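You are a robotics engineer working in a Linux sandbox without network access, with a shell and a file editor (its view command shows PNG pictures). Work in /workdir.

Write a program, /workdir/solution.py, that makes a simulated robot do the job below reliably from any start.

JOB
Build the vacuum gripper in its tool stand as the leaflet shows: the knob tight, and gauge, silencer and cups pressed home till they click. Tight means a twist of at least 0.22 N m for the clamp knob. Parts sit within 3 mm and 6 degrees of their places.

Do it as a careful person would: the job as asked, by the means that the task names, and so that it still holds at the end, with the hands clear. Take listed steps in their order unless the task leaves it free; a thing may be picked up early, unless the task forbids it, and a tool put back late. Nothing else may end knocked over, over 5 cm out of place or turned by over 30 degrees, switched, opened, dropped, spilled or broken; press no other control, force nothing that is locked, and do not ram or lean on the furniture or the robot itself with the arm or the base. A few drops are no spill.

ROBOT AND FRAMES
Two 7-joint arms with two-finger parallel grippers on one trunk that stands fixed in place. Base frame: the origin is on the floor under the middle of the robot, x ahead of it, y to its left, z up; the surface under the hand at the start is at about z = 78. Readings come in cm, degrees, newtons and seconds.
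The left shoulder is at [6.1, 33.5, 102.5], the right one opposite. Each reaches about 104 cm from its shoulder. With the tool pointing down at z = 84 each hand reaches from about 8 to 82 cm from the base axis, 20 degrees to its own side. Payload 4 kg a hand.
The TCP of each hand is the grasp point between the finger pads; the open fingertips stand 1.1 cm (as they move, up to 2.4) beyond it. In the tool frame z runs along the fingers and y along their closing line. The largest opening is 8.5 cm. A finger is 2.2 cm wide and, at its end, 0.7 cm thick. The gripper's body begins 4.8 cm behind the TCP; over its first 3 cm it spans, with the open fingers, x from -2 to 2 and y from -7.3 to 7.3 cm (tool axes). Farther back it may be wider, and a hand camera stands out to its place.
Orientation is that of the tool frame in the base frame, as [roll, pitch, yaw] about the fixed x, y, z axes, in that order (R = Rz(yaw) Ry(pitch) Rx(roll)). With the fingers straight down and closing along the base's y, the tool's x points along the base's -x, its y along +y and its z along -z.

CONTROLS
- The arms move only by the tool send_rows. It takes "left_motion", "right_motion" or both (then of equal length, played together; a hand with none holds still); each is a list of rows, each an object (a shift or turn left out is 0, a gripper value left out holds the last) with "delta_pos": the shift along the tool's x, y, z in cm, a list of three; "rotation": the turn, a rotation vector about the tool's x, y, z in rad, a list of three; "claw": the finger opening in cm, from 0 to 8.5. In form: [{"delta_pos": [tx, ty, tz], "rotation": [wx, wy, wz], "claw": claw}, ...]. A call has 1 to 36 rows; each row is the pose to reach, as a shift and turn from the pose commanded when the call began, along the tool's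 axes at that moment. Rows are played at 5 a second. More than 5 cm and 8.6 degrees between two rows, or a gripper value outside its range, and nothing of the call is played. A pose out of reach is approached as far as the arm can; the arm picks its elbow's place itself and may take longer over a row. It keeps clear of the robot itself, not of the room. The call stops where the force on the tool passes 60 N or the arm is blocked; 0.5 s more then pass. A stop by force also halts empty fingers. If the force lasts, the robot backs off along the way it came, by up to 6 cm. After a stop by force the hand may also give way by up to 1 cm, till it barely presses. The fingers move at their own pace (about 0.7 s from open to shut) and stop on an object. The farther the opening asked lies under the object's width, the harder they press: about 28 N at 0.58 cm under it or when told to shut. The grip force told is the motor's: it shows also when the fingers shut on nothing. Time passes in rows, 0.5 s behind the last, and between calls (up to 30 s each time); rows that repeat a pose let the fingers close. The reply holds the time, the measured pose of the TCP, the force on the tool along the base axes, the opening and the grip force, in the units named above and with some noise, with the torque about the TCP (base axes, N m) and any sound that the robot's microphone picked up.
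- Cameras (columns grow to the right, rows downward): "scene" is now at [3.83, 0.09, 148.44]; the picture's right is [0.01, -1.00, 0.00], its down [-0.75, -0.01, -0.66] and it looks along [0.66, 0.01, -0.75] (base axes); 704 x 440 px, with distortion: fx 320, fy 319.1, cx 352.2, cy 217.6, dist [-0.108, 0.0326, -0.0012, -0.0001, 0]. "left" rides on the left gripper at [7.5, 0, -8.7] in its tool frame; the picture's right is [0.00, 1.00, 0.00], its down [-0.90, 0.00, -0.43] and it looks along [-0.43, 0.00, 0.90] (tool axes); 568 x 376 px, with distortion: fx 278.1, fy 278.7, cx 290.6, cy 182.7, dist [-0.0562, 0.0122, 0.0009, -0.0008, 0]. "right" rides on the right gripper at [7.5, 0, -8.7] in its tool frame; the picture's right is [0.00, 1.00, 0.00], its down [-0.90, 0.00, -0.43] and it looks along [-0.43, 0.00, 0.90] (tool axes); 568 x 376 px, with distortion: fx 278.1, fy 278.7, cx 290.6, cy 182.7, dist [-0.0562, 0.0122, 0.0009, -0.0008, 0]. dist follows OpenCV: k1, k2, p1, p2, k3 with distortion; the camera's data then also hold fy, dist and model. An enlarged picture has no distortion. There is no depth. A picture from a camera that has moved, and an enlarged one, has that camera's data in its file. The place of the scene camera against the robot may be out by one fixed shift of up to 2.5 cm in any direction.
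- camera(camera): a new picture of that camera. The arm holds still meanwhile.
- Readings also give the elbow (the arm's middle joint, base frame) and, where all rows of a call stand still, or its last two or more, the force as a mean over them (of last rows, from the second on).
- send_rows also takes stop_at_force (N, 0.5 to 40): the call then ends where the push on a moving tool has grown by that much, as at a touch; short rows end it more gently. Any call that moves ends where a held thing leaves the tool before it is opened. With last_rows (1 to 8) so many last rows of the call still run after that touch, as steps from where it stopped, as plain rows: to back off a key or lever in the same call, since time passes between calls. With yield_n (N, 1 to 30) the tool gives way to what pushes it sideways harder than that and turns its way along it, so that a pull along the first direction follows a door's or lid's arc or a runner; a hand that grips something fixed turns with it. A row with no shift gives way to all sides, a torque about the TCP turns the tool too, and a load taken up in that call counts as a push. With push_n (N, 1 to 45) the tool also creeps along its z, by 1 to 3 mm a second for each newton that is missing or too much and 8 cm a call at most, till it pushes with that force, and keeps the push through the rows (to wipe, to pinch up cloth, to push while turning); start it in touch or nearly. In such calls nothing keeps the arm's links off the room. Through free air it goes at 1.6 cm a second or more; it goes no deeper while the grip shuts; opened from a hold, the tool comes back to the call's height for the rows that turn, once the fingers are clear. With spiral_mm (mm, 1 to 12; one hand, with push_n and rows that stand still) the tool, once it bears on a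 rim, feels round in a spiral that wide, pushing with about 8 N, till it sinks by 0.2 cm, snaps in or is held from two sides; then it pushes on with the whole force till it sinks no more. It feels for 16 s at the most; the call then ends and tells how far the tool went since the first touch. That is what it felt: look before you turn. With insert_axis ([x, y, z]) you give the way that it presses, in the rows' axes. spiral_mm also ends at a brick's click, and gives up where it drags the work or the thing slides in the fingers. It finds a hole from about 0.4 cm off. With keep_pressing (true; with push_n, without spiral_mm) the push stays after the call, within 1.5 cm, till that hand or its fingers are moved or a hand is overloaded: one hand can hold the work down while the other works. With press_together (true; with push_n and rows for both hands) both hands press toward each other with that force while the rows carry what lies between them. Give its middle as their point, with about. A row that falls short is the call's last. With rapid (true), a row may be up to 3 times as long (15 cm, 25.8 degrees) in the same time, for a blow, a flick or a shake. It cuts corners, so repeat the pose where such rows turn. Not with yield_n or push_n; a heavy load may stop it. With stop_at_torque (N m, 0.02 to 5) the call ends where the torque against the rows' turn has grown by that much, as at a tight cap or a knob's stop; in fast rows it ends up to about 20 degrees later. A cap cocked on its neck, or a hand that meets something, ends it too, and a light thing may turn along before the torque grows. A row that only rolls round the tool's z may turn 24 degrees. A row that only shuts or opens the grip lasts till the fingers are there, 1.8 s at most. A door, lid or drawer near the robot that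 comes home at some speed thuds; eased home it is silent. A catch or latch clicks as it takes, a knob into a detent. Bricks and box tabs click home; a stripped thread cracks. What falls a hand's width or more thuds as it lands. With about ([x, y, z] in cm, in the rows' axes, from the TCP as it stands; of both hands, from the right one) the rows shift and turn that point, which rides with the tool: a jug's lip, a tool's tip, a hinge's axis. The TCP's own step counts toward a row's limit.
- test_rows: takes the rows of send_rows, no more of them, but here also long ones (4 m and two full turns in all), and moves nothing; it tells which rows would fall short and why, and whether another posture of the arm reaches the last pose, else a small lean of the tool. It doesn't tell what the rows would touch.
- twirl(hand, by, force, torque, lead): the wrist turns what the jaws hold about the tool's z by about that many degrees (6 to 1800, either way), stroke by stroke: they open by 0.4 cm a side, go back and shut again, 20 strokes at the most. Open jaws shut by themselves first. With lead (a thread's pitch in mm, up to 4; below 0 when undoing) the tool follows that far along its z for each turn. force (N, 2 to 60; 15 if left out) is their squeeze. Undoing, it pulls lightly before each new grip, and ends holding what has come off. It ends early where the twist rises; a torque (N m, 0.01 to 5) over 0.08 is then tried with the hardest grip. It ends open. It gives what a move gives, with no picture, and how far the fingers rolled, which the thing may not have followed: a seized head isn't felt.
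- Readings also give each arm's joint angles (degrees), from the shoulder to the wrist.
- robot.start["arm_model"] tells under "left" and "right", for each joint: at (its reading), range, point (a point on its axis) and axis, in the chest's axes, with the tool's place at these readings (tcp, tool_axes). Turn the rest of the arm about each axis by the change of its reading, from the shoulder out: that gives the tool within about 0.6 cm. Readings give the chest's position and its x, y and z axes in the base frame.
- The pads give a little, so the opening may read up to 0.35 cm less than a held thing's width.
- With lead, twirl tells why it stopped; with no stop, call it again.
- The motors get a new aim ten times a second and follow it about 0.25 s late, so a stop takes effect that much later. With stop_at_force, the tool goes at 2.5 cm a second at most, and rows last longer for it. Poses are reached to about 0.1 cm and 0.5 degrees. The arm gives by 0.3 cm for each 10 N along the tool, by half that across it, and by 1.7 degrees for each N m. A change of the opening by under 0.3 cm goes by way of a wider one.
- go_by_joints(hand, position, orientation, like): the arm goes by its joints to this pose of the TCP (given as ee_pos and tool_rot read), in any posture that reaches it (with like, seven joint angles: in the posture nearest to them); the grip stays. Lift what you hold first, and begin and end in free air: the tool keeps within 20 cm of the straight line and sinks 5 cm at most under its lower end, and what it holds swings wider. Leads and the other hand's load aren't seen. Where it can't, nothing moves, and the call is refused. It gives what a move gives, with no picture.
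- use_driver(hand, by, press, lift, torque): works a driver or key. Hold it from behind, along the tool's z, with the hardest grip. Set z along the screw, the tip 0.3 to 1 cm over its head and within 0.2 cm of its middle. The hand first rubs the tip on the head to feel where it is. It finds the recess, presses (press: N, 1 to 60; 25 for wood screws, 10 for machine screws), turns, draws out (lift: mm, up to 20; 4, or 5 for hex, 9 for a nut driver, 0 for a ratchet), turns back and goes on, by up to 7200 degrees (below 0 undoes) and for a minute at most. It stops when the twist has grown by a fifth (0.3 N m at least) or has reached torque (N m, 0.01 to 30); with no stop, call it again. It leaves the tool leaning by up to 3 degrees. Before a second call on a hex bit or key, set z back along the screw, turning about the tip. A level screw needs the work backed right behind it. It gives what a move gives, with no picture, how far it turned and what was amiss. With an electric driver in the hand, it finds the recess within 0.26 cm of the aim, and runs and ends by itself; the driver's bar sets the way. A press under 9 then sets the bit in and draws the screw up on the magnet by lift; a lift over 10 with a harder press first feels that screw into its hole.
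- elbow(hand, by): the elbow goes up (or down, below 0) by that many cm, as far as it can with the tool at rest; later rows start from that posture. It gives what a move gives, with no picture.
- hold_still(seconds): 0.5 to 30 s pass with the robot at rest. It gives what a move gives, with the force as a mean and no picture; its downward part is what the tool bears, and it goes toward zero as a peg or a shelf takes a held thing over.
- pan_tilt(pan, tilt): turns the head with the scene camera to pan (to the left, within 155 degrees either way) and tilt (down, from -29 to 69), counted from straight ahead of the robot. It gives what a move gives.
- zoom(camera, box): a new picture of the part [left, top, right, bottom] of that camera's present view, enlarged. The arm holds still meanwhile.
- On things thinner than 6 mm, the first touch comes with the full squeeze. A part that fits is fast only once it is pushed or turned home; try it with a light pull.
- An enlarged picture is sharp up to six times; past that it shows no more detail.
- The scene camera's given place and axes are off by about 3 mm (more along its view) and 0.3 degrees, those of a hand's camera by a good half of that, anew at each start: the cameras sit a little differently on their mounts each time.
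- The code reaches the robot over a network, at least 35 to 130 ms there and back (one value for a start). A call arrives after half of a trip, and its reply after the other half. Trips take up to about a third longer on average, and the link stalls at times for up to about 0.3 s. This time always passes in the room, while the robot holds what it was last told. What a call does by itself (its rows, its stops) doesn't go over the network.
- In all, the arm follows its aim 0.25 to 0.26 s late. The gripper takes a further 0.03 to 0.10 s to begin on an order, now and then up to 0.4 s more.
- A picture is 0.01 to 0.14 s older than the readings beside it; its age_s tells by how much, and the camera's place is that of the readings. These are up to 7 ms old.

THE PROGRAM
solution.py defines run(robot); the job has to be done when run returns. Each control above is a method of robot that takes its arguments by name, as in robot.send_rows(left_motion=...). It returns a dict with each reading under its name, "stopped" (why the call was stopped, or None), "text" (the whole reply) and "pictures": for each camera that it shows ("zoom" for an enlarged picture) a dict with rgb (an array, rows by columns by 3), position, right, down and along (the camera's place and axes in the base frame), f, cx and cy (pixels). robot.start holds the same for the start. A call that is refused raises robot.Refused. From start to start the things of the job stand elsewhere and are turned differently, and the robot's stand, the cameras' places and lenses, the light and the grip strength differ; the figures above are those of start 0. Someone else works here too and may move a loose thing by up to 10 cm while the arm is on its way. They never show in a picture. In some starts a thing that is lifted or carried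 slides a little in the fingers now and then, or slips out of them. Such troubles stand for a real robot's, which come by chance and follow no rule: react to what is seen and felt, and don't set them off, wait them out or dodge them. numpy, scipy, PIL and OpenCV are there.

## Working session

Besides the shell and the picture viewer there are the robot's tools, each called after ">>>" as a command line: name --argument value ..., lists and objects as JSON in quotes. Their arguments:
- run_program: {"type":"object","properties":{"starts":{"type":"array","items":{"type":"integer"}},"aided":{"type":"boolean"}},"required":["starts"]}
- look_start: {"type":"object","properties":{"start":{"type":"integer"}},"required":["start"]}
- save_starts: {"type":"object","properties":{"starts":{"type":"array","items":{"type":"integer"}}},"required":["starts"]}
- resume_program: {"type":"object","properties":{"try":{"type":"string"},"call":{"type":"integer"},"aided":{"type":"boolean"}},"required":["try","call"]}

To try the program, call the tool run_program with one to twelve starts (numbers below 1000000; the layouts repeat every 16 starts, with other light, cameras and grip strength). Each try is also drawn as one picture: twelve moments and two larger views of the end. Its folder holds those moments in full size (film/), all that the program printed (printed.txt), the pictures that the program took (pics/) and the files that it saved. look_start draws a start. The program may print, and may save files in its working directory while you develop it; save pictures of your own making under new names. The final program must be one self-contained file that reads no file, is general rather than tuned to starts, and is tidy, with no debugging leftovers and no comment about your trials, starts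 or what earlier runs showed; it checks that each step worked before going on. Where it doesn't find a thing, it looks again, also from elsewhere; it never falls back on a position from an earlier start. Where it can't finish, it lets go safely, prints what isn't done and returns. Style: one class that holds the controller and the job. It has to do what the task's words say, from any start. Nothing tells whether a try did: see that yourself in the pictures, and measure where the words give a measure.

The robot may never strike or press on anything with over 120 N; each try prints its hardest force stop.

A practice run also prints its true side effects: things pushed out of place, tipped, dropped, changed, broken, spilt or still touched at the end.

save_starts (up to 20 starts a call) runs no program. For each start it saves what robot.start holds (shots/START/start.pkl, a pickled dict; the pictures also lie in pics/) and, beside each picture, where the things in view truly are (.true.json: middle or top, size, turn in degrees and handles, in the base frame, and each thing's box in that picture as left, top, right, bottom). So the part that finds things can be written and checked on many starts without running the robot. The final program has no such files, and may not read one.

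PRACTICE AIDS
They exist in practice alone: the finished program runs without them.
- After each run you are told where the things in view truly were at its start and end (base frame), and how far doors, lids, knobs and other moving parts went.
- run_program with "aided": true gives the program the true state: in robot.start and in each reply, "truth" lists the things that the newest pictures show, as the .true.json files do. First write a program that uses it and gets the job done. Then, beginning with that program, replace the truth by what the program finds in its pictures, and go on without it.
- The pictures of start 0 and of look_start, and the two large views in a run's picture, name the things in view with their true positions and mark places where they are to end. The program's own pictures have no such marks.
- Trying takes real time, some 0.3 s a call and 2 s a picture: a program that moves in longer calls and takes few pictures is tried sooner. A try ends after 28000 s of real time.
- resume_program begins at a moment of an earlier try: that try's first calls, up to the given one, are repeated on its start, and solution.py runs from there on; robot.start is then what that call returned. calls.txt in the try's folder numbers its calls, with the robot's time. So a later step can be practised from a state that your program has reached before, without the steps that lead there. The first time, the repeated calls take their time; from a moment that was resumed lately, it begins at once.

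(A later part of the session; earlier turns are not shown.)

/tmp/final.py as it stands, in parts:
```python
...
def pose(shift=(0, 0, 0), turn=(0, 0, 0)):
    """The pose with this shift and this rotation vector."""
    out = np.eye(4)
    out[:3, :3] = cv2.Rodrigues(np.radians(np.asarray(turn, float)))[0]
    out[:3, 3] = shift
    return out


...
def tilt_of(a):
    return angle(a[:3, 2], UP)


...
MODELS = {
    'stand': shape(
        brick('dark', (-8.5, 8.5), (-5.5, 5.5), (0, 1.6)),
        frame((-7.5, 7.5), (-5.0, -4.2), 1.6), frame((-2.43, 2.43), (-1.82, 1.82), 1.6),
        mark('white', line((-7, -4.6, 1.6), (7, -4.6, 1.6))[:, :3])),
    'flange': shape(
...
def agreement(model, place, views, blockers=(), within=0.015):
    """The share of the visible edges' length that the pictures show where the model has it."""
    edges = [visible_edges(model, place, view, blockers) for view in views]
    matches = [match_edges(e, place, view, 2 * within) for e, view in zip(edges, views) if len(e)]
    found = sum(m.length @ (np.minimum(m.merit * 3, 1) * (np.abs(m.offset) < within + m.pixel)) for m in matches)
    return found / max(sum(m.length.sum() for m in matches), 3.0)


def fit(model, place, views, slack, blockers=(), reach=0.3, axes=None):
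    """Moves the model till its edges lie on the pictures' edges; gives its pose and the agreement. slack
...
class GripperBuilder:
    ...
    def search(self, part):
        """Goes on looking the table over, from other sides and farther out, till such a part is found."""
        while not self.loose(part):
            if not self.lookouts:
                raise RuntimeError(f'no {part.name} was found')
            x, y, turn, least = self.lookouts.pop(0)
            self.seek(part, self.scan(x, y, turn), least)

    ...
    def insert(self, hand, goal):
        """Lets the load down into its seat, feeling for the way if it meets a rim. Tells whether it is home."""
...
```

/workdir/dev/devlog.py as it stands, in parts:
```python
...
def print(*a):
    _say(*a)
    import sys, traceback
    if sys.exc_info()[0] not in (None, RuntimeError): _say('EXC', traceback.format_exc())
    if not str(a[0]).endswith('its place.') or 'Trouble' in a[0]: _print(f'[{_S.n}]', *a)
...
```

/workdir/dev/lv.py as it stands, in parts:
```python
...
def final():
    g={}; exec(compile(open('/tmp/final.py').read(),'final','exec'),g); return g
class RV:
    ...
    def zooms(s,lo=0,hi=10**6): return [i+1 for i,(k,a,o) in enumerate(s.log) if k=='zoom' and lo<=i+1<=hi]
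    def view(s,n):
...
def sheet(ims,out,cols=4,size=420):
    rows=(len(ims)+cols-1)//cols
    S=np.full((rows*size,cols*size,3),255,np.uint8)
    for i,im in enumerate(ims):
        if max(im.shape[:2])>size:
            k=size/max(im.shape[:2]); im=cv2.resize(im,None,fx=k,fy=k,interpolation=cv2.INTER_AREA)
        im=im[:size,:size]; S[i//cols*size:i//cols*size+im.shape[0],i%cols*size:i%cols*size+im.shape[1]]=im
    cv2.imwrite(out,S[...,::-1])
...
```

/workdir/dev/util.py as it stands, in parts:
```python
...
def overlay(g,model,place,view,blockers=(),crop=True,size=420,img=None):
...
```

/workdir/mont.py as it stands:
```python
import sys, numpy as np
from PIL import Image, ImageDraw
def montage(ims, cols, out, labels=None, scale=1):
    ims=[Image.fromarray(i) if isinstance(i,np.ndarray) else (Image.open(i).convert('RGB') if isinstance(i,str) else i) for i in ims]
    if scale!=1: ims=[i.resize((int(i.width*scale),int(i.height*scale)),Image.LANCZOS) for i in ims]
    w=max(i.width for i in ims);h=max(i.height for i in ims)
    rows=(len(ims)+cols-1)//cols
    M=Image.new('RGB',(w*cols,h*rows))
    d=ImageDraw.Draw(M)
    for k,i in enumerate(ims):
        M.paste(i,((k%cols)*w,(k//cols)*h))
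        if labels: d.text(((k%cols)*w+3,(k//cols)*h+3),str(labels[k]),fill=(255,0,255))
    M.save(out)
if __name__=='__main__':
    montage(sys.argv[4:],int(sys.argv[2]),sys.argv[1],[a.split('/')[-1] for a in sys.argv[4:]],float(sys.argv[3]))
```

```bash
cd /workdir/dev; cat > t41.py <<'E'
import sys; sys.path.insert(0,'/workdir/dev')
from lv import *
g=final(); r=RV(g,sys.argv[1]); lo,hi=int(sys.argv[2]),int(sys.argv[3])
for n in range(lo,hi+1):
    k,a,o=r.log[n-1]
    if k=='send_rows':
        h='left' if 'left_motion' in a else 'right'
        print(n,h,{q:v for q,v in a.items() if 'motion' not in q and q!='insert_axis'},len(a[h+'_motion']),o[h+'_ee_pos'],o[h+'_tool_rot'],'F',o[h+'_contact_force'],'M',o[h+'_moment'],'w',o[h+'_width'],o.get('heard',''),(o['stopped'] or '')[:60])
    else: print(n,k)
zs=r.zooms(lo,hi)
if zs: sheet([r.view(n).rgb for n in zs],'/tmp/s.png',3,568)
E
python3 t41.py 026_start166 430 461; cat p2b_table.py p2_parts.py
```

```text
430 right {'stop_at_force': 12} 5 [77.1, -3.97, 82.98] [175.1, -17.3, 91.6] F [0.1, 1.0, -0.1] M [-0.05, -0.01, -0.02] w 3.15  
431 test_rows
432 right {} 17 [67.45, 7.97, 91.72] [179.9, -15.1, 17.1] F [-1.1, 0.4, -0.2] M [0.0, 0.0, 0.0] w 3.15  
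433 zoom
434 right {'stop_at_force': 8} 2 [67.51, 8.03, 90.68] [177.8, -15.0, 16.7] F [-0.4, -0.1, 0.1] M [0.01, 0.0, 0.01] w 3.15  
435 right {'stop_at_force': 8} 8 [67.65, 8.09, 90.47] [177.8, -15.3, 16.7] F [-0.6, -0.9, 1.7] M [-0.03, 0.0, -0.01] w 3.15  stopped in row 6 (right hand): the force on the tool changed
436 right {'push_n': 9} 4 [67.71, 8.07, 90.37] [177.9, -16.0, 16.7] F [2.2, -0.1, 6.7] M [0.03, -0.11, 0.04] w 3.15  
437 right {'stop_at_force': 8} 6 [67.78, 8.09, 89.54] [177.9, -15.9, 16.7] F [-3.0, -3.7, -1.7] M [-0.09, 0.11, 0.04] w 3.15  stopped in row 6 (right hand): the force on the tool changed
438 right {'push_n': 9, 'spiral_mm': 3} 4 [70.05, 8.61, 86.31] [-178.4, -24.3, 16.2] F [0.3, -1.4, 8.9] M [-0.15, 0.2, -0.08] w 3.15  
439 right {'stop_at_force': 8} 11 [69.94, 8.51, 88.37] [-178.6, -23.9, 16.3] F [-1.1, 0.3, 2.2] M [0.01, 0.02, 0.01] w 3.15  
440 right {'stop_at_force': 12} 5 [69.91, 8.46, 89.95] [-178.6, -23.8, 16.3] F [0.2, 0.6, 0.5] M [0.01, 0.0, -0.01] w 3.15  
441 test_rows
442 right {} 7 [67.34, 7.69, 91.91] [177.9, -15.0, 16.4] F [-0.5, -0.3, -0.8] M [0.0, -0.03, 0.01] w 3.15  
443 zoom
444 right {'stop_at_force': 8} 2 [67.67, 7.78, 90.95] [176.1, -15.1, 15.9] F [0.3, 0.6, 0.5] M [0.0, -0.02, 0.0] w 3.15  
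445 right {'stop_at_force': 8} 8 [67.78, 7.97, 90.49] [176.1, -15.4, 16.0] F [-0.1, 0.3, 2.9] M [0.01, 0.0, 0.03] w 3.15  stopped in row 7 (right hand): the force on the tool changed
446 right {'push_n': 9} 4 [67.9, 7.95, 90.36] [176.0, -15.6, 16.0] F [2.2, 1.2, 6.9] M [0.0, -0.1, 0.03] w 3.15  
447 right {'stop_at_force': 8} 5 [67.9, 7.97, 89.21] [175.9, -15.4, 16.0] F [1.8, 0.9, 5.7] M [-0.03, -0.04, 0.0] w 3.15  
448 right {'push_n': 9, 'spiral_mm': 3} 4 [68.02, 8.31, 88.92] [176.3, -15.9, 16.0] F [3.3, 2.4, 8.5] M [0.06, -0.12, 0.0] w 3.15  
449 right {'stop_at_force': 8} 3 [67.93, 8.1, 89.08] [176.0, -15.5, 16.0] F [0.8, 0.3, 6.8] M [0.0, -0.03, 0.03] w 3.15  
450 right {'stop_at_force': 12} 5 [67.63, 7.83, 89.57] [175.4, -14.2, 16.0] F [-2.7, -2.1, -1.4] M [-0.22, 0.15, -0.06] w 3.15 snap 
451 test_rows
452 right {} 6 [67.84, 8.0, 92.64] [176.3, -15.8, 15.9] F [0.0, 0.7, -0.6] M [-0.02, 0.01, 0.01] w 3.15 pop 
453 zoom
454 right {'stop_at_force': 8} 3 [67.92, 7.94, 91.02] [177.3, -15.1, 15.6] F [-0.4, 0.2, -0.3] M [-0.01, -0.01, -0.01] w 3.15  
455 right {'stop_at_force': 8} 8 [67.85, 7.91, 90.42] [177.3, -15.4, 15.7] F [-0.4, -0.2, 2.4] M [0.02, 0.04, -0.02] w 3.15  stopped in row 7 (right hand): the force on the tool changed
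456 right {'push_n': 9} 4 [67.69, 7.73, 89.51] [177.1, -14.9, 15.8] F [-0.2, 0.3, 0.6] M [-0.13, 0.25, 0.0] w 3.15 snap 
457 right {} 1 [67.75, 7.8, 89.68] [177.0, -15.4, 15.8] F [-0.5, -0.7, 0.5] M [0.01, 0.01, 0.02] w 4.2  
458 right {} 7 [65.76, 7.66, 96.48] [177.0, -15.4, 15.8] F [-1.2, -0.1, -0.6] M [0.01, 0.02, -0.01] w 4.2  
459 zoom
460 right {} 3 [64.3, 12.58, 97.23] [177.0, -15.4, 15.8] F [0.4, 0.3, 0.0] M [-0.02, 0.02, -0.01] w 4.2  
461 zoom
ANY_TURN = tuple(range(0, 360, 15))


def hold(at, width, depth, spins=ANY_TURN, cost=0, final=True, aside=0, rock=0):
    """A way to grip a part: the point between the pads, the width there, how far the fingertips go past
    the point, the directions of the closing line, how far the point is off the pads' middle, and how far
    the part can rock from pad to pad. With a hold that is not final the part is only moved."""
    return Bag(at=at, width=width, depth=depth, spins=spins, cost=cost, final=final, aside=aside, rock=rock)


def bar_holds(places):
    flat = [hold((x, 0, 0.9), 2.2, 0.7, (0, 180), 0.8 * abs(x)) for x in places]
    return flat + [hold((x, 0, 3.0), 0.84, 1.0, (90, 270), 8, final=False) for x in (-7.2, 7.2)]


BLOCK_HOLDS = [hold((x, 0, z), 3.4, depth, (0, 180), cost + 1.5 * abs(x))
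               for z, depth, cost in ((1.5, 1.0, 0), (1.9, 0.5, 6)) for x in (0, -3, 3)]
KNOB_HOLDS = [hold((0, 0, 1.2), 3.4, 0.6), hold((0, 0, 1.5), 3.4, 0.3, cost=6)]
SLEEVE_HOLDS = [hold((0, 0, 1.0), 1.8, 0.6), hold((0, 0, 1.4), 1.8, 0.2, cost=6),
                *[hold((0, 0, 1.0), 1.8, 0.6, cost=4, aside=aside) for aside in (-0.65, 0.65)]]
CUP_HOLDS = [hold((0, 0, 2.4), 3.25, 1.3, rock=5), hold((0, 0, 2.4), 3.25, 0.5, cost=6, rock=5)]


def part_of(kind, name, colour, holds=(), seats=(), entry=0.0, turns=ANY_TURN, facings=(), tips=(), clicks=False):
    """seats: host and pose on it; entry: how far above its seat the part first meets the host; turns: the
    turns at which it fits; facings: the turns to tell apart; tips: how it can lie other than upright."""
    return Bag(kind=kind, name=name, colour=colour, model=MODELS[kind], holds=holds, seats=seats, entry=entry,
               turns=turns, facings=facings, rests=((0, 0, 0), *tips), clicks=clicks)


def on_nipples(z):
    return [(arm, pose((x, 0, z))) for arm in ('black', 'orange') for x in (-7.2, 7.2)]


STAND = part_of('stand', 'tool stand', 'dark', facings=(0, 180))
LEAFLET = (
    part_of('flange', 'tool flange', 'steel', [hold((0, 0, 3.8), 0.8, 1.0)], [('stand', pose((0, 0, 0.8)))],
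            0.8, (0, 180), range(0, 180, 4), [(0, 115, 0)]),
    part_of('block', 'ejector block', 'blue', BLOCK_HOLDS, [('flange', pose((0, 0, 1.4)))], 5.4, (0,), (0, 180)),
    part_of('black', 'black cross arm', 'dark', bar_holds((-1.3, 1.3, -2.8, 2.8, -4.3, 4.3)),
            [('block', pose((0, 0, 2.4), (0, 0, 45)))], 3.0, (0, 180)),
    part_of('orange', 'orange cross arm', 'orange', bar_holds((-2.8, 2.8, -4.3, 4.3)),
            [('black', spin(90))], 3.0, (0, 180)),
    part_of('knob', 'clamp knob', 'red', KNOB_HOLDS, [('flange', pose((0, 0, 5.2)))],
            1.6, tips=[(0, 90, 0), (0, 180, 0)]),
    part_of('gauge', 'vacuum gauge', 'white', [hold((0, 0, 3.3), 3.2, 0.7)], [('block', pose((-5.6, 0, 1.4)))],
            1.0, facings=range(0, 360, 5), tips=[(0, 65, 0), (0, 83, 0), (0, 180, 0)], clicks=True),
    part_of('silencer', 'silencer', 'brass', [hold((0, 0, 2.9), 1.72, 1.0)], [('block', pose((5.6, 0, 1.4)))],
            1.0, facings=range(0, 60, 5), tips=[(0, 90, 0)], clicks=True),
    part_of('sleeve', 'spacer sleeve', 'brass', SLEEVE_HOLDS, on_nipples(1.4), 2.8, tips=[(0, 90, 0)]),
    part_of('cup', 'suction cup', 'green', CUP_HOLDS, on_nipples(3.2),
            1.0, tips=[(0, 80, 0), (0, 180, 0)], clicks=True),
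)
THREAD_PITCH, THREAD_TRAVEL, TIGHT = 0.125, 0.8, 0.34
TRAY_HALF, TRAY_WALL, TRAY_FLOOR, TRAY_HEIGHT = np.array([13.87, 11.62]), 0.34, 0.4, 1.4


# --------------------------------------------------------------------------------------- parts

MOUNT = pose((7.5, 0, -8.7), (0, -25.5, 0)) @ spin(90)


def pin(at, radius, tip, foot, neck, top):
    return turned('steel', [(radius, foot), (radius, neck), (tip, top)], at, rims=[0, 2])


def stem():
    return turned('steel', [(0.3, 0), (0.475, 0.24), (0.475, 1.0)])


def nipples():
    return [pin((x, 0), 0.42, 0.22, 1.4, 3.8, 4.2) for x in (-7.2, 7.2)]


MODELS = {
    'stand': shape(
        brick('dark', (-8.5, 8.5), (-5.5, 5.5), (0, 1.6)),
        frame((-7.5, 7.5), (-5.0, -4.2), 1.6), frame((-2.43, 2.43), (-1.82, 1.82), 1.6),
        mark('white', line((-7, -4.6, 1.6), (7, -4.6, 1.6))[:, :3])),
    'flange': shape(
        plain('', corners((-2.0, 2.0), (-1.4, 1.4), (0, 0.8))),
        turned('steel', [(2.8, 0.8), (2.8, 1.4)], rims=[0, 1]), pin((0, 0), 0.4, 0.3, 1.4, 6.6, 6.8),
        *[pin((x, 0), 0.25, 0.12, 1.4, 2.0, 2.3) for x in (-1.9, 1.9)]),
    'block': shape(
        brick('blue', (-7.2, 7.2), (-1.7, 1.7), (0, 2.4)), ring(0.455, 2.4),
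        *[ring(0.3, 2.4, (x, 0)) for x in (-1.9, 1.9)],
        *[ring(r, 2.4, (x, 0)) for x in (-5.6, 5.6) for r in (0.58, 1.36)],
        *[pin((x, x), 0.22, 0.09, 2.4, 2.82, 3.08) for x in (-1.28, 1.28)],
        mark('white', circle(0.97, 2.4, (-5.6, 0))), mark('brass', circle(0.97, 2.4, (5.6, 0)))),
    'black': shape(
        brick('dark', (-8.5, -1.15), (-1.1, 1.1), (0, 1.4)), brick('dark', (1.15, 8.5), (-1.1, 1.1), (0, 1.4)),
        brick('dark', (-1.15, 1.15), (-1.1, 1.1), (0, 0.7)), ring(0.46, 0.7),
        *[ring(0.28, 1.4, (x, 0)) for x in (-1.81, 1.81)], *nipples()),
    'orange': shape(
        brick('orange', (-8.5, -1.15), (-1.1, 1.1), (0, 1.4)), brick('orange', (1.15, 8.5), (-1.1, 1.1), (0, 1.4)),
        brick('orange', (-1.15, 1.15), (-1.1, 1.1), (0.7, 1.4)), ring(0.46, 1.4), *nipples()),
    'knob': shape(
        turned('red', [(0.9, 0), (0.9, 0.5)]),
        turned('red', [(1.69, 0.5), (1.69, 1.84), (1.64, 1.9)], rims=[2]), ring(0.435, 1.9)),
    'gauge': shape(
        stem(), nut('brass', 0.78, (1.0, 2.6)),
        turned('white', [(1.595, 2.6), (1.595, 3.95)], rims=[1]), ring(0.17, 3.99),
        mark('red', line((0.2, -0.2, 3.97), (0.7, -0.7, 3.97))[:, :3])),
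    'silencer': shape(
        stem(), nut('brass', 0.87, (1.0, 1.55)),
        turned('brass', [(0.86, 1.55), (0.86, 3.86), (0.76, 4.1), (0.52, 4.2)])),
    'sleeve': shape(
        turned('brass', [(0.84, 0), (0.895, 0.06), (0.895, 1.74), (0.84, 1.8)], rims=[0, 3]),
        ring(0.475, 1.8), ring(0.475, 0)),
    'cup': shape(
        turned('green', [(0.88, 0), (0.88, 0.8)]),
        turned('green', [(0.88, 0.8), (1.35, 1.1), (1.35, 1.26), (1.0, 1.5)], rims=[1]),
        turned('green', [(1.0, 1.5), (1.45, 1.8), (1.45, 1.95), (1.1, 2.2)], rims=[1]),
        turned('green', [(1.1, 2.2), (1.647, 2.7)], rims=[1])),
}


def fingertip(width):
    """How far the fingertips stand beyond the TCP at this opening."""
    return np.sqrt(5.715 ** 2 - (width / 2 - 0.55) ** 2) - 3.28


@lru_cache(maxsize=None)
def hand_model(width, with_camera=True):
    """The fingers, gripper body, wrist and camera in the tool frame."""
    inner, tip = width / 2, fingertip(width)
    pad = corners((-1.12, 1.12), (inner, inner + 0.75), (tip - 3.8, tip))
    back = np.vstack([corners((-0.75, 0.75), (inner + 0.7, inner + 1.3), (tip - 0.55,)),
                      corners((-0.75, 0.75), (inner + 0.7, inner + 1.6), (tip - 3.8,))])
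    links = np.vstack([corners((-1.4, 1.4), (inner + 0.1, inner + 1.6), (tip - 3.9,)),
                       corners((-1.4, 1.4), (inner + 3.2,), (tip - 4.6,)),
                       corners((-1.95, 1.95), (0.5, 5.8 + 0.18 * width), (-6.5, -10.0))])
    bodies = [p * [1, side, 1] for p in (pad, back, links) for side in (-1, 1)]
    bodies.append(corners((-2.0, 2.0), (-3.0, 3.0), (-10.0, -4.8)))
    if with_camera:
        bodies += [np.vstack([circle(3.9, -10.5, count=12), circle(4.8, -14, count=12), circle(4.8, -33, count=12)]),
                   carry(MOUNT, corners((-2.2, 2.2), (-2.2, 2.2), (-3.2, 0.2))),
                   corners((2.0, 7.4), (-4.8, 4.8), (-17.5, -12.0))]
    return shape(*[plain('', b) for b in bodies])
```

View /tmp/s.png

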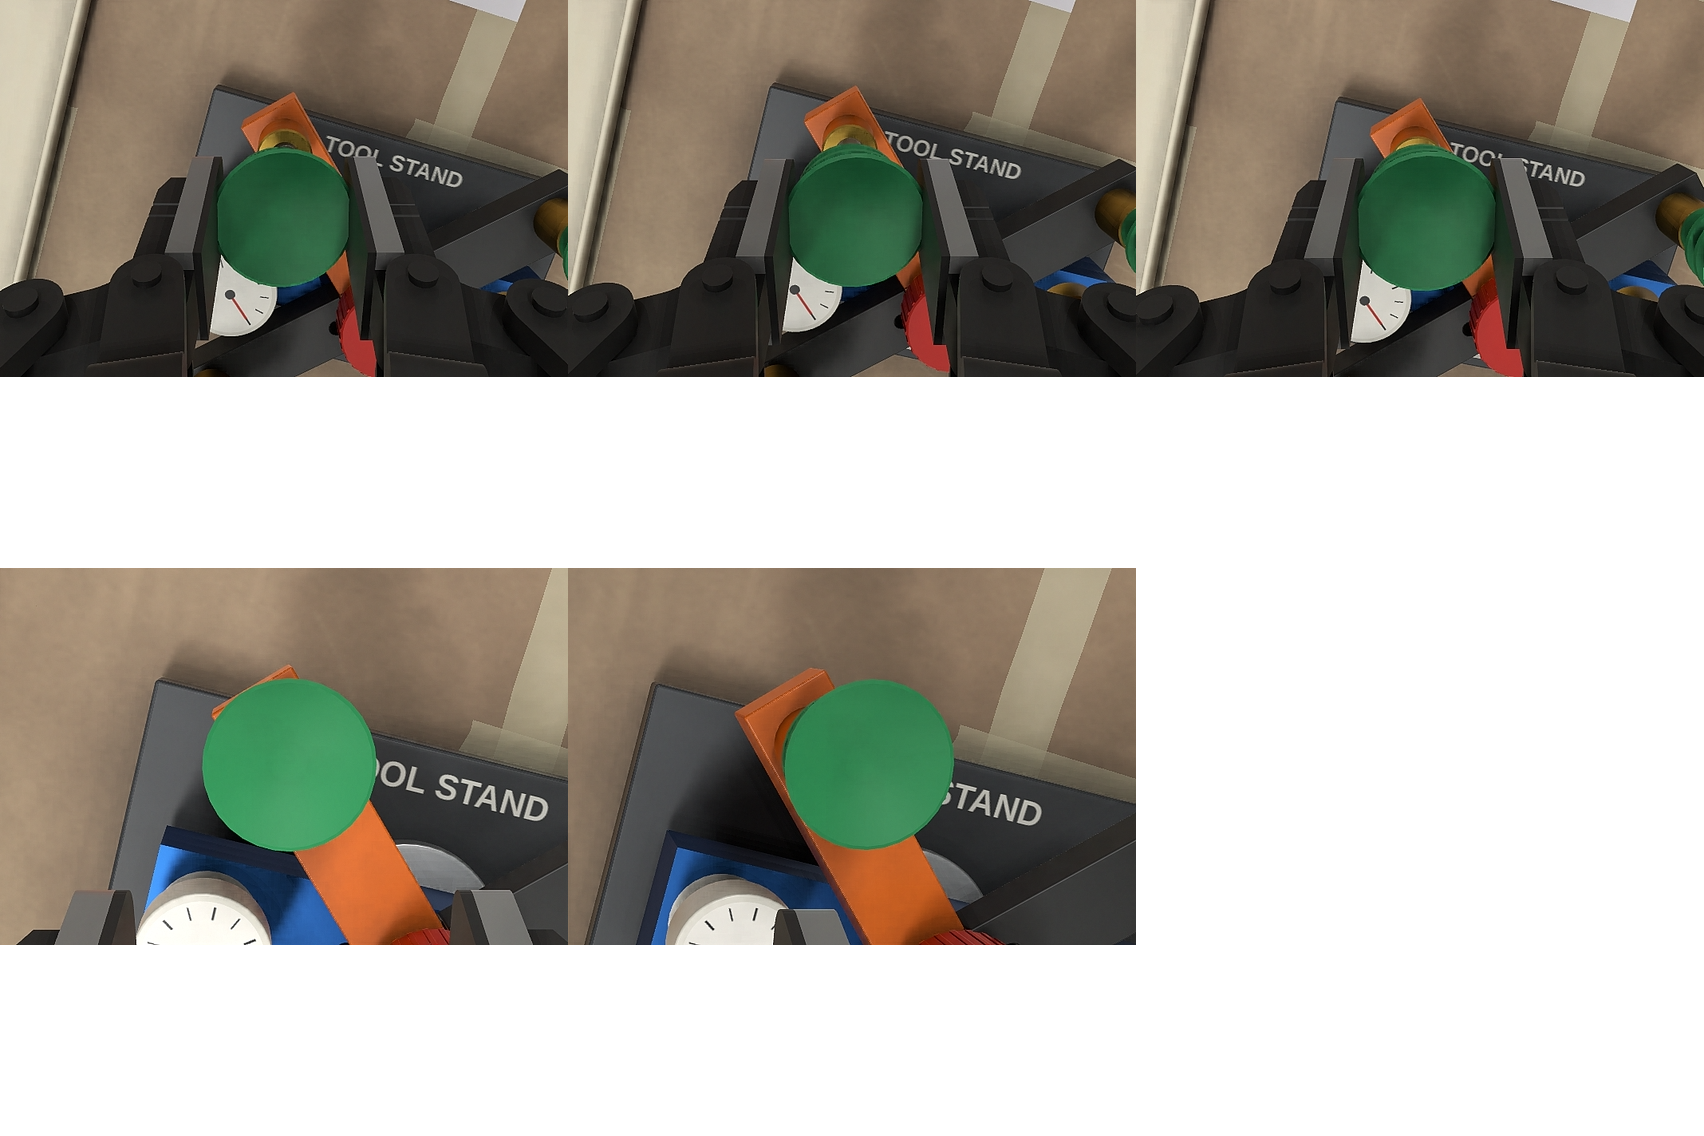

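```bash
cd /workdir/dev; cat p3_fit.py; grep -n "def locate" -A40 p4b_find.py; for d in ../runs/02[2-6]_*; do grep -h "locate cup" $d/dev.txt | awk -v d=$(basename $d) '{z=$0; if (z !~ / 8[56]\.[0-9]*\]/) print d, $0}' ; done | grep -v "t0\.[0-9]" | cut -c1-150
```

```text
# ------------------------------------------------------------------------------------ pictures


def view_of(picture):
    """A picture without distortion, with its camera and its colour gradients."""
    axes = Rotation.from_matrix(np.c_[picture['right'], picture['down'], picture['along']])
    image = cv2.GaussianBlur(picture['rgb'].astype(np.float32), (0, 0), 0.8)
    slopes = [cv2.Scharr(image, -1, 1, 0) / 32, cv2.Scharr(image, -1, 0, 1) / 32]
    return Bag(pose=pose(picture['position'], axes.as_rotvec(degrees=True)), f=picture['f'], image=image,
               centre=np.array([picture['cx'], picture['cy']]), size=np.array(image.shape[1::-1]), slopes=slopes,
               grain=1.5 * float(np.median(np.linalg.norm(slopes[0][::4, ::4], axis=2))), blockers=[], tints={})


def project(view, points):
    local = carry(inverse(view.pose), points)
    return view.centre + view.f * local[..., :2] / np.maximum(local[..., 2:], 0.1)


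def sample(image, pixels):
    """The image's values at an (n, m, 2) array of pixels; 0 outside of it."""
    return cv2.remap(image, pixels.astype(np.float32), None, cv2.INTER_LINEAR)


def in_sight(view, points, blockers):
    """Which points are in the picture and behind none of the blockers, given as (model, pose)."""
    pixels = project(view, points)
    seen = ((pixels > 4) & (pixels < view.size - 5)).all(1)
    for model, place in [*view.blockers, *blockers]:
        back = inverse(place)
        eye, local = carry(back, view.pose[:3, 3]), carry(back, points)
        rays = unit(local - eye)
        near = seen & (np.linalg.norm(np.cross(rays, model.middle - eye), axis=1) < model.radius + 0.1)
        if near.any():
            seen[near] = ~hidden(model, eye, local[near], 0.0)
    return seen


def visible_edges(model, place, view, blockers):
    edges = edges_from(model, carry(inverse(place), view.pose[:3, 3]))
    return edges[in_sight(view, carry(place, edges[:, :3]), blockers)]


def match_edges(edges, place, view, reach):
    """Seeks each edge point within reach (cm) across its edge. Gives the offsets found (cm), their
    weights, and the direction in space along which each offset lies."""
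    points = carry(place, edges[:, :3])
    tangents = edges[:, 3:6] @ place[:3, :3].T
    pixels = project(view, points)
    along = project(view, points + 0.01 * tangents) - pixels
    across = unit(along) @ np.array([[0, 1], [-1, 0]])
    local = carry(inverse(view.pose), points)
    scale = view.f / local[:, 2]
    span = max(reach * scale.mean(), 1.6)
    steps = np.arange(-np.ceil(2 * span) - 1, np.ceil(2 * span) + 2) / 2
    slopes = [sample(image, pixels[:, None] + steps[:, None] * across[:, None]) for image in view.slopes]
    a, b = across[:, :1, None], across[:, 1:, None]
    strength = np.linalg.norm(slopes[0] * a + slopes[1] * b, axis=2)
    aslant = np.linalg.norm(slopes[1] * a - slopes[0] * b, axis=2)
    low, mid, high = strength[:, :-2], strength[:, 1:-1], strength[:, 2:]
    clear = np.maximum(mid - 1.5 * aslant[:, 1:-1] - view.grain, 0)
    merit = (mid >= low) * (mid > high) * clear / (clear + 4)
    rows = np.arange(len(edges))
    best = (merit * np.exp(-(steps[1:-1] / span) ** 2)).argmax(1)
    low, mid, high = low[rows, best], mid[rows, best], high[rows, best]
    offset = steps[best + 1] + 0.25 * (high - low) / np.maximum(2 * mid - low - high, 1e-6)
    ways = np.c_[across, -(across * local[:, :2]).sum(1) / local[:, 2]] @ view.pose[:3, :3].T
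    length = edges[:, 6] * np.linalg.norm(along, axis=1) / (0.01 * scale)
    return Bag(points=points, ways=ways, offset=offset / scale, merit=merit[rows, best], length=length,
               span=span / scale.mean(), pixel=1 / scale.mean())


def equations(match, about):
    """Weighted linear equations of the match for a small shift and turn (radians) in the frame about."""
    ways = match.ways @ about[:3, :3]
    rows = np.c_[ways, np.cross(carry(inverse(about), match.points), ways)]
    trust = match.merit * match.length / (1 + (match.offset / (0.35 * match.span)) ** 2) ** 2
    weight = np.sqrt(trust) / (0.004 + 0.5 * match.pixel)
    return rows * weight[:, None], match.offset * weight


def solve(system):
    """The least-squares solution of several blocks of linear equations."""
    return np.linalg.lstsq(*[np.concatenate(blocks) for blocks in zip(*system)], rcond=None)[0]


def agreement(model, place, views, blockers=(), within=0.015):
    """The share of the visible edges' length that the pictures show where the model has it."""
    edges = [visible_edges(model, place, view, blockers) for view in views]
    matches = [match_edges(e, place, view, 2 * within) for e, view in zip(edges, views) if len(e)]
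    found = sum(m.length @ (np.minimum(m.merit * 3, 1) * (np.abs(m.offset) < within + m.pixel)) for m in matches)
    return found / max(sum(m.length.sum() for m in matches), 3.0)


def fit(model, place, views, slack, blockers=(), reach=0.3, axes=None):
    """Moves the model till its edges lie on the pictures' edges; gives its pose and the agreement. slack
    holds how far the given pose may be off: three shifts and three turns about the model's middle, along
    the model's own axes unless others are given."""
    centre = pose(model.middle, (0, 0, 0) if axes is None else turn_of(inverse(place) @ axes))
    stiffness = 1 / np.r_[slack[:3], np.radians(slack[3:])]
    first = place
    for level in np.geomspace(reach, 0.03, 4):
        edges = [visible_edges(model, place, view, blockers) for view in views]
        for _ in range(3):
            matches = [match_edges(e, place, v, level) for e, v in zip(edges, views) if len(e)]
            back = inverse(place @ centre) @ first @ centre
            system = [equations(m, place @ centre) for m in matches]
            system.append((np.diag(stiffness), stiffness * np.r_[back[:3, 3], np.radians(turn_of(back))]))
            step = solve(system)
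            place = place @ centre @ pose(step[:3], np.degrees(step[3:])) @ inverse(centre)
    return place, agreement(model, place, views, blockers)


def guess_mount(model, place, views, rise):
    """First guesses for fit_mount, from how far the thing seems shifted in each of the views."""
    def merit(shift):
        match = match_edges(edges, shifted(place, shift), view, 0.1)
        return match.merit @ match.length

    steps, system = np.arange(-0.9, 1, 0.15), [(np.diag([0.01, 0.01, 0.15 / rise, 0.05, 0.05]), np.zeros(5))]
    for view in views:
        view.pose = view.tool @ MOUNT
        edges, across = visible_edges(model, place, view, []), view.pose[:3, :2].T
        if len(edges):
            system.append((np.c_[across, -np.eye(2)], across @ max(corners(steps, steps, (0,)), key=merit)))
    step = solve(system)
    return shifted(place, step[:3]), MOUNT @ pose((*step[3:], 0))


def fit_mount(model, first, views, rise):
    """Fits a level thing's pose, whose height may be off by rise, and the camera's mount on the hand
    together, from views at several hand poses."""
    stiffness = 1 / np.r_[5, 5, rise, np.radians([0.01, 0.01, 20]), 0.15, 0.15, 0.3, np.radians([0.2, 0.2, 0.2])]
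    place, mount = guess_mount(model, first, views, rise)
    for level in np.repeat([0.3, 0.2, 0.12, 0.08, 0.05, 0.04], 4):
        backs = inverse(place) @ first, inverse(mount) @ MOUNT
        back = np.concatenate([np.r_[b[:3, 3], np.radians(turn_of(b))] for b in backs])
        system = [(np.diag(stiffness), stiffness * back)]
        for view in views:
            view.pose = view.tool @ mount
            edges = visible_edges(model, place, view, [])
            if len(edges):
                match = match_edges(edges, place, view, level)
                rows, offsets = equations(match, place)
                system.append((np.c_[rows, -equations(match, view.pose)[0]], offsets))
        step = solve(system)
        place, mount = place @ pose(step[:3], np.degrees(step[3:6])), mount @ pose(step[6:9], np.degrees(step[9:]))
    return place, mount


214:def locate(part, place, views, blockers):
215-    """Measures a part's pose in close views, from a rough one; gives the pose and the agreement."""
216-    def refined(start):
217-        fits = [fit(model, start, views, free, blockers, 0.4)]
218-        if tilt_of(start) < 20:
219-            fits.append(fit(model, upright(start, start[2, 3]), views, level, blockers, 0.5))
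220-            fits.append(fit(model, fits[1][0], views, free, blockers, 0.25))
221-        found, match = max(fits, key=lambda f: f[1] + 0.05 * (tilt_of(f[0]) < 0.3))
222-        if part.facings:
223-            slack = level if tilt_of(found) < 0.3 else free
224-            return fit(model, max((found @ spin(a) for a in part.facings), key=facing), views, slack, blockers, 0.15)
225-        return found, match
226-
227-    def facing(candidate):
228-        return (agreement(model, candidate, views, blockers, 0.06 if model.marks else 0.03)
229-                + colour_share(model, candidate, views, model.marks, blockers))
230-
231-    model, level, free = part.model, (1, 1, 0.5, 0.01, 0.01, 8), (1, 1, 0.5, 8, 8, 8)
232-    first = refined(place)
233-    if first[1] > 0.75:
234-        return first
235-    lying = tilt_of(place) > 20
236-    yaws, tips = (0, -6, 6) if lying or model.radius > 5 else (0,), (0, -12, 12) if lying else (0,)
237-    near = turned_about(model, place, yaws, tips)
238-    groups = [shifted(start, dz * UP) for start in near for dz in (0, -0.4, 0.4)], rests_near(model, part.rests, place)
239-    starts = [start for group in groups for start in promising(model, group, SHIFTS, views, blockers)[:3]]
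240-    others = [(found, match) for found, match in map(refined, starts) if match > first[1] + 0.1
241-              and np.linalg.norm((carry(found, model.skin) - carry(place, model.skin)).mean(0)) < 2.2]
242-    return max(others + [first], key=lambda f: f[1])
243-
244-
024_start159 [416 971s]   locate cup [ 72.97 -15.7   78.22] y-0.3 t9.0 moved [-0.22 -0.23  0.21] m0.98 c0.99
024_start161 [441 1001s]   locate cup [ 65.93 -15.59  78.23] y0.0 t9.3 moved [ 0.13 -0.41  0.26] m0.95 c0.99
025_start162 [403 941s]   locate cup [ 53.1  -11.19  78.25] y0.1 t8.1 moved [0.45 0.08 0.2 ] m0.91 c0.97
026_start165 [480 1084s]   locate cup [ 69.73 -15.59  78.12] y0.0 t8.8 moved [-0.06 -0.29  0.12] m0.92 c0.99
026_start166 [425 957s]   locate cup [77.34 -3.58 78.28] y-0.1 t5.3 moved [0.32 0.18 0.29] m0.91 c0.97
026_start176 [391 906s]   locate cup [ 53.2  -40.85  78.17] y0.0 t8.8 moved [0.5  0.03 0.14] m0.91 c0.99
026_start176 [412 947s]   locate cup [ 64.29 -17.97  78.48] y0.0 t2.6 moved [-0.    0.04  0.28] m0.81 c0.97
```

```bash
cd /workdir/dev; cat util.py | head -60; cat > t42.py <<'E'
import sys; sys.path.insert(0,'/workdir/dev')
from lv import *
np.set_printoptions(suppress=True,precision=2)
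g=final(); r=RV(g,'026_start166'); globals().update({k:g[k] for k in ('pose','fit','MODELS','tilt_of','carry','agreement','locate','LEAFLET','inverse')})
zs=r.zooms(421,426); print(zs); vs=[r.view(n) for n in zs]; m=MODELS['cup']
ims=[]
for st,sl in [(pose((77.02,-3.76,78.0)),(1,1,0.5,0.01,0.01,8)),(pose((77.02,-3.76,78.0)),(1,1,0.5,8,8,8)),(pose((77.1,-3.7,78.0)),(1,1,0.01,0.01,0.01,8))]:
    p,mt=fit(m,st,vs,sl,[],0.4); print(p[:3,3],tilt_of(p),mt,[agreement(m,p,[v]) for v in vs])
    ims+=[overlay(g,v,[(m,p)]) for v in vs]
sheet(ims,'/tmp/s.png',4,480)
E
python3 t42.py
```

```text
import pickle, glob, sys, os
sys.path.insert(0,'/workdir')
from mont import montage
def load_src(*names):
    g={}
    exec(compile(''.join(open(f'/workdir/dev/{n}.py').read() for n in names),'src','exec'),g)
    return g
import numpy as np, cv2
from types import SimpleNamespace as Bag
def mkview(pic, corr=np.eye(4)):
    T=np.eye(4); R=np.c_[pic['right'],pic['down'],pic['along']]; u,_,v=np.linalg.svd(R); T[:3,:3]=u@v; T[:3,3]=pic['position']
    img=cv2.GaussianBlur(pic['rgb'].astype(np.float32),(0,0),0.8)
    sl=[cv2.Scharr(img,-1,1,0)/32,cv2.Scharr(img,-1,0,1)/32]
    return Bag(raw=T,pose=T@corr,f=pic['f'],centre=np.array([pic['cx'],pic['cy']]),size=np.array(img.shape[1::-1]),rgb=pic['rgb'],slopes=sl,grain=1.0,blockers=[])
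def overlay(g,model,place,view,blockers=(),crop=True,size=420,img=None):
    e=g['visible_edges'](model,place,view,list(blockers))
    px=g['project'](view,g['carry'](place,e[:,:3])) if len(e) else np.zeros((0,2))
    im=view.rgb if img is None else img
    allp=g['project'](view,g['carry'](place,model.corners))
    lo=np.clip(allp.min(0)-15,0,view.size-20).astype(int); hi=np.clip(allp.max(0)+15,lo+20,view.size).astype(int)
    if not crop: lo=np.array([0,0]); hi=view.size
    k=size/max(hi-lo)
    im=cv2.resize(np.ascontiguousarray(im[lo[1]:hi[1],lo[0]:hi[0]]),None,fx=k,fy=k,interpolation=cv2.INTER_CUBIC)
    for p in (px-lo+0.5)*k-0.5: cv2.circle(im,(int(p[0]*16),int(p[1]*16)),14,(255,0,255),-1,cv2.LINE_AA,4)
    return im
import json
def kind_of(name): return name.split()[-1] if 'arm' not in name else name.split()[0]
def truth_of(n): return [dict(t,kind=kind_of(t['name'])) for t in json.load(open(f'/workdir/shots/{n%16}/pics/000_scene.true.json'))['things']]
def survey_views(g,run,tag='zoom'):
    out={'left':[],'right':[]}
    for s in pickle.load(open(run+'/survey.pkl','rb')):
        if s['tag']==tag:
            v=g['view_of'](s['pic']); v.tool=s['tool']; v.pose=v.tool@g['MOUNT']; v.blockers=[(g['hand_model'](8.5,False),v.tool)]; v.rgb=s['pic']['rgb']
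            out[s['hand']].append(v)
    return out
RUNS=sorted(glob.glob('/workdir/runs/01[12]_start*'))
[423, 425]
[77.12 -3.68 78.22] 1.5177012312529227e-05 0.846158171527353 [np.float64(1.0), np.float64(0.6935422787430877)]Traceback (most recent call last):
  File "/workdir/dev/t42.py", line 9, in <module>
    ims+=[overlay(g,v,[(m,p)]) for v in vs]
          ~~~~~~~^^^^^^^^^^^^^
TypeError: overlay() missing 1 required positional argument: 'view'
```

```bash
cd /workdir/dev; sed -i 's/overlay(g,v,\[(m,p)\])/overlay(g,m,p,v)/' t42.py; python3 t42.py
```

```text
[423, 425]
[77.12 -3.68 78.22] 1.5177012312529227e-05 0.846158171527353 [np.float64(1.0), np.float64(0.6935422787430877)]
[77.33 -3.58 78.28] 5.276706205219562 0.9184538020050993 [np.float64(1.0), np.float64(0.8531319028130528)]
[77.06 -3.65 78.  ] 5.122641877509565e-06 0.8205298213814518 [np.float64(0.6396206446867437), np.float64(1.0)]
```

View /tmp/s.png

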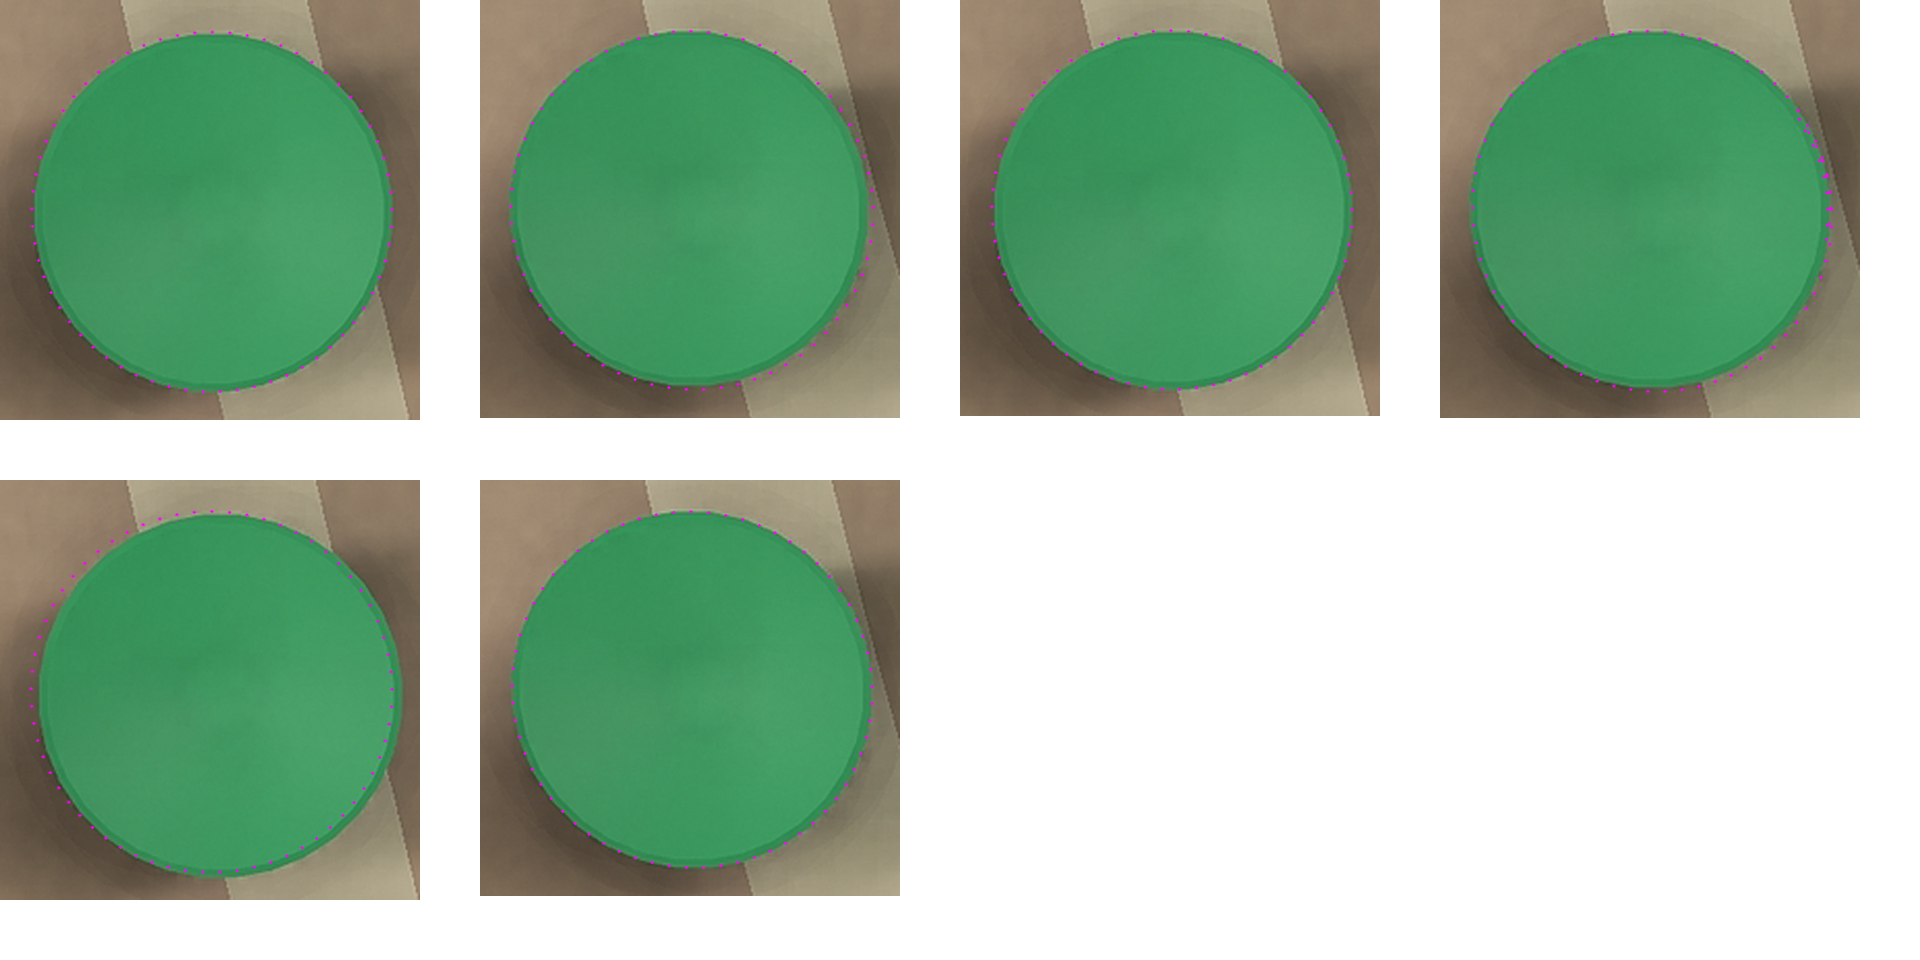

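```bash
cd /workdir/dev; cat > t43.py <<'E'
import glob,re,sys
for d in sorted(glob.glob('/workdir/runs/02[2-9]_*')+glob.glob('/workdir/runs/03*_*')):
    L=open(d+'/dev.txt').read().splitlines(); out=[]; hand='?'
    fl=[float(l.split('floor')[1]) for l in L if 'calib True' in l][0]
    for l in L:
        m=re.search(r'plan \w+ (\w+) ',l)
        if m: hand=m[1][0]
        m=re.search(r'locate (\w+) \[([^\]]*)\] y\S+ t(\S+)',l)
        if m:
            z=float(m[2].split()[2])-fl; t=float(m[3])
            if z<0.8 and t<0.4 and m[1] in ('cup','gauge','knob','sleeve','silencer'): out.append(f"{m[1][:2]}{hand}{(z if z<0.25 else z-0.4)*100:+.0f}")
            elif z<0.8 and m[1]=='cup': out.append(f"T{t:.0f}")
    print(d[-12:],fl,' '.join(out))
E
python3 t43.py; python3 - <<'E'
import sys; sys.path.insert(0,'/workdir/dev')
from lv import *
g=final(); r=RV(g,'026_start166')
for n in range(420,427):
    k,a,o=r.log[n-1]
    if k=='send_rows': print(n,len(a.get('right_motion',[])),o['right_ee_pos'],o['right_tool_rot'],o['clock'],o['right_joint angles'])
    if k=='zoom':
        p=o['pictures']['zoom']; v=r.view(n); print(n,p['position'],v.pose[:3,3],p.get('age_s'),np.array(p['position'])-v.pose[:3,3], p['along'])
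E
```

```text
022_start150 77.969 knl+4 knl+3 gar+6 sir+17 slr+12 slr+12 slr+6 cur+10 cur+14 cur+11 cur+11
022_start151 77.987 knl+0 gar+2 sil-12 slr+3 slr+5 slr+11 slr+7 cur+1 cur+9 cur-1 cur+4
022_start152 77.98 knl+16 knl+13 gar+3 slr+9 slr+8 slr+12 slr+8 cur+10 cur+8 cur+0 cur+4
022_start154 77.98 knl+13 gar-2 sir+12 slr+8 slr-1 slr+18 slr+4 cur+9 cur-0 cul+6 cur+1
023_start153 77.98 knl+10 knl+11 gar+1 sil+6 sll+4 sll+12 slr-0 sll+5 cul+3 cul+6 cur-3 cur+7
023_start155 77.98 knl+13 knl+15 gar+2 sir+3 slr+4 slr-1 slr+8 slr-1 cur+12 cur+1 cur+1 cur+6
023_start157 77.987 knl-2 gal+1 sll+21 slr-2 slr+12 slr+11 cur+10 cur+10 cur+4 cur+15 cur+17
023_start158 77.968 knl+15 gar+4 sil+4 sll+11 sll+8 slr+11 sll+1 cul+6 cur+7 cur+10 cul+4
024_start159 77.989 knl+4 gar+1 sir+16 slr-3 slr-4 slr+13 slr+4 cur+8 cur+10 cur+3 cur+6 T9
024_start161 77.968 knl+17 gar+8 slr+15 slr+23 slr+16 slr+25 cur+19 cur+16 cur+19 cur+16 T9
024_start173 77.96 knl-1 gar+1 sir+15 slr+12 slr+12 slr+11 slr+14 cur+7 cur+14 cur+14 cur+21
024_start174 77.98 knl+13 knl+14 gar+6 sll-1 sll+16 sll+9 slr-2 cur-2 cur+4 cur+3 cul+9
025_start160 77.982 knr+7 knr+6 gar-4
025_start162 78.0 knl+12 gal+8 sll+13 sll-1 slr+6 slr-2 cur+3 cul+11 cul+4 T8
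025_start163 77.978 knl-1 gar-7 sir+4 slr+11 slr+9 slr+6 slr+11 cur+6 cur+8 cur-5 cur-1
025_start169 77.982 knr-3 knl+6 gar+7 gal-0 sil+8 sll+5 sll+7 sll+9 slr+9 cur-3 cul+1 cur-2 cur+6
026_start164 77.987 knl+10 gar-2 slr+3 slr+0 slr-2 slr-2 cur+1 cur+0 cur+1 cur-1
026_start165 77.979 knr+10 knr+6 gar+2 sir+14 slr+7 slr+3 slr-6 slr+4 cur+9 cur+7 cur+7 T9
026_start166 77.99 knl+6 knl+9 gar+0 sir+12 slr+6 slr+0 slr+14 slr+10 cur+9 cur+10 cur-2 T5
026_start176 77.976 knr+10 knr+14 gar+7 sir+15 slr+15 slr+12 slr+9 slr+16 cur+12 cur+8 T9 T3
420 [ 61.34  16.05 105.91] [ 61.39045322  16.0938466  106.18424052] 0.042 [-0.05045322 -0.0438466  -0.27424052] [-0.358  -0.2272 -0.9057]
422 15 [76.35, -6.54, 88.16] [180.0, -19.9, 75.0] 956.0 [10.1, 66.1, -15.4, 29.5, -3.2, 74.9, 60.3]
423 [77.36 -2.52 98.81] [77.3636114  -2.58962606 99.15680125] 0.027 [-0.0036114   0.06962606 -0.34680125] [-0.0264 -0.0937 -0.9953]
424 3 [80.4, -8.35, 89.02] [176.3, -22.5, 76.5] 957.4 [8.9, 71.0, -15.7, 17.7, -3.6, 78.5, 63.7]
425 [80.7  -4.72 99.92] [ 80.6336111   -4.71187037 100.16773244] 0.045 [ 0.0663889  -0.00812963 -0.24773244] [ 0.0433 -0.0655 -0.997 ]
```

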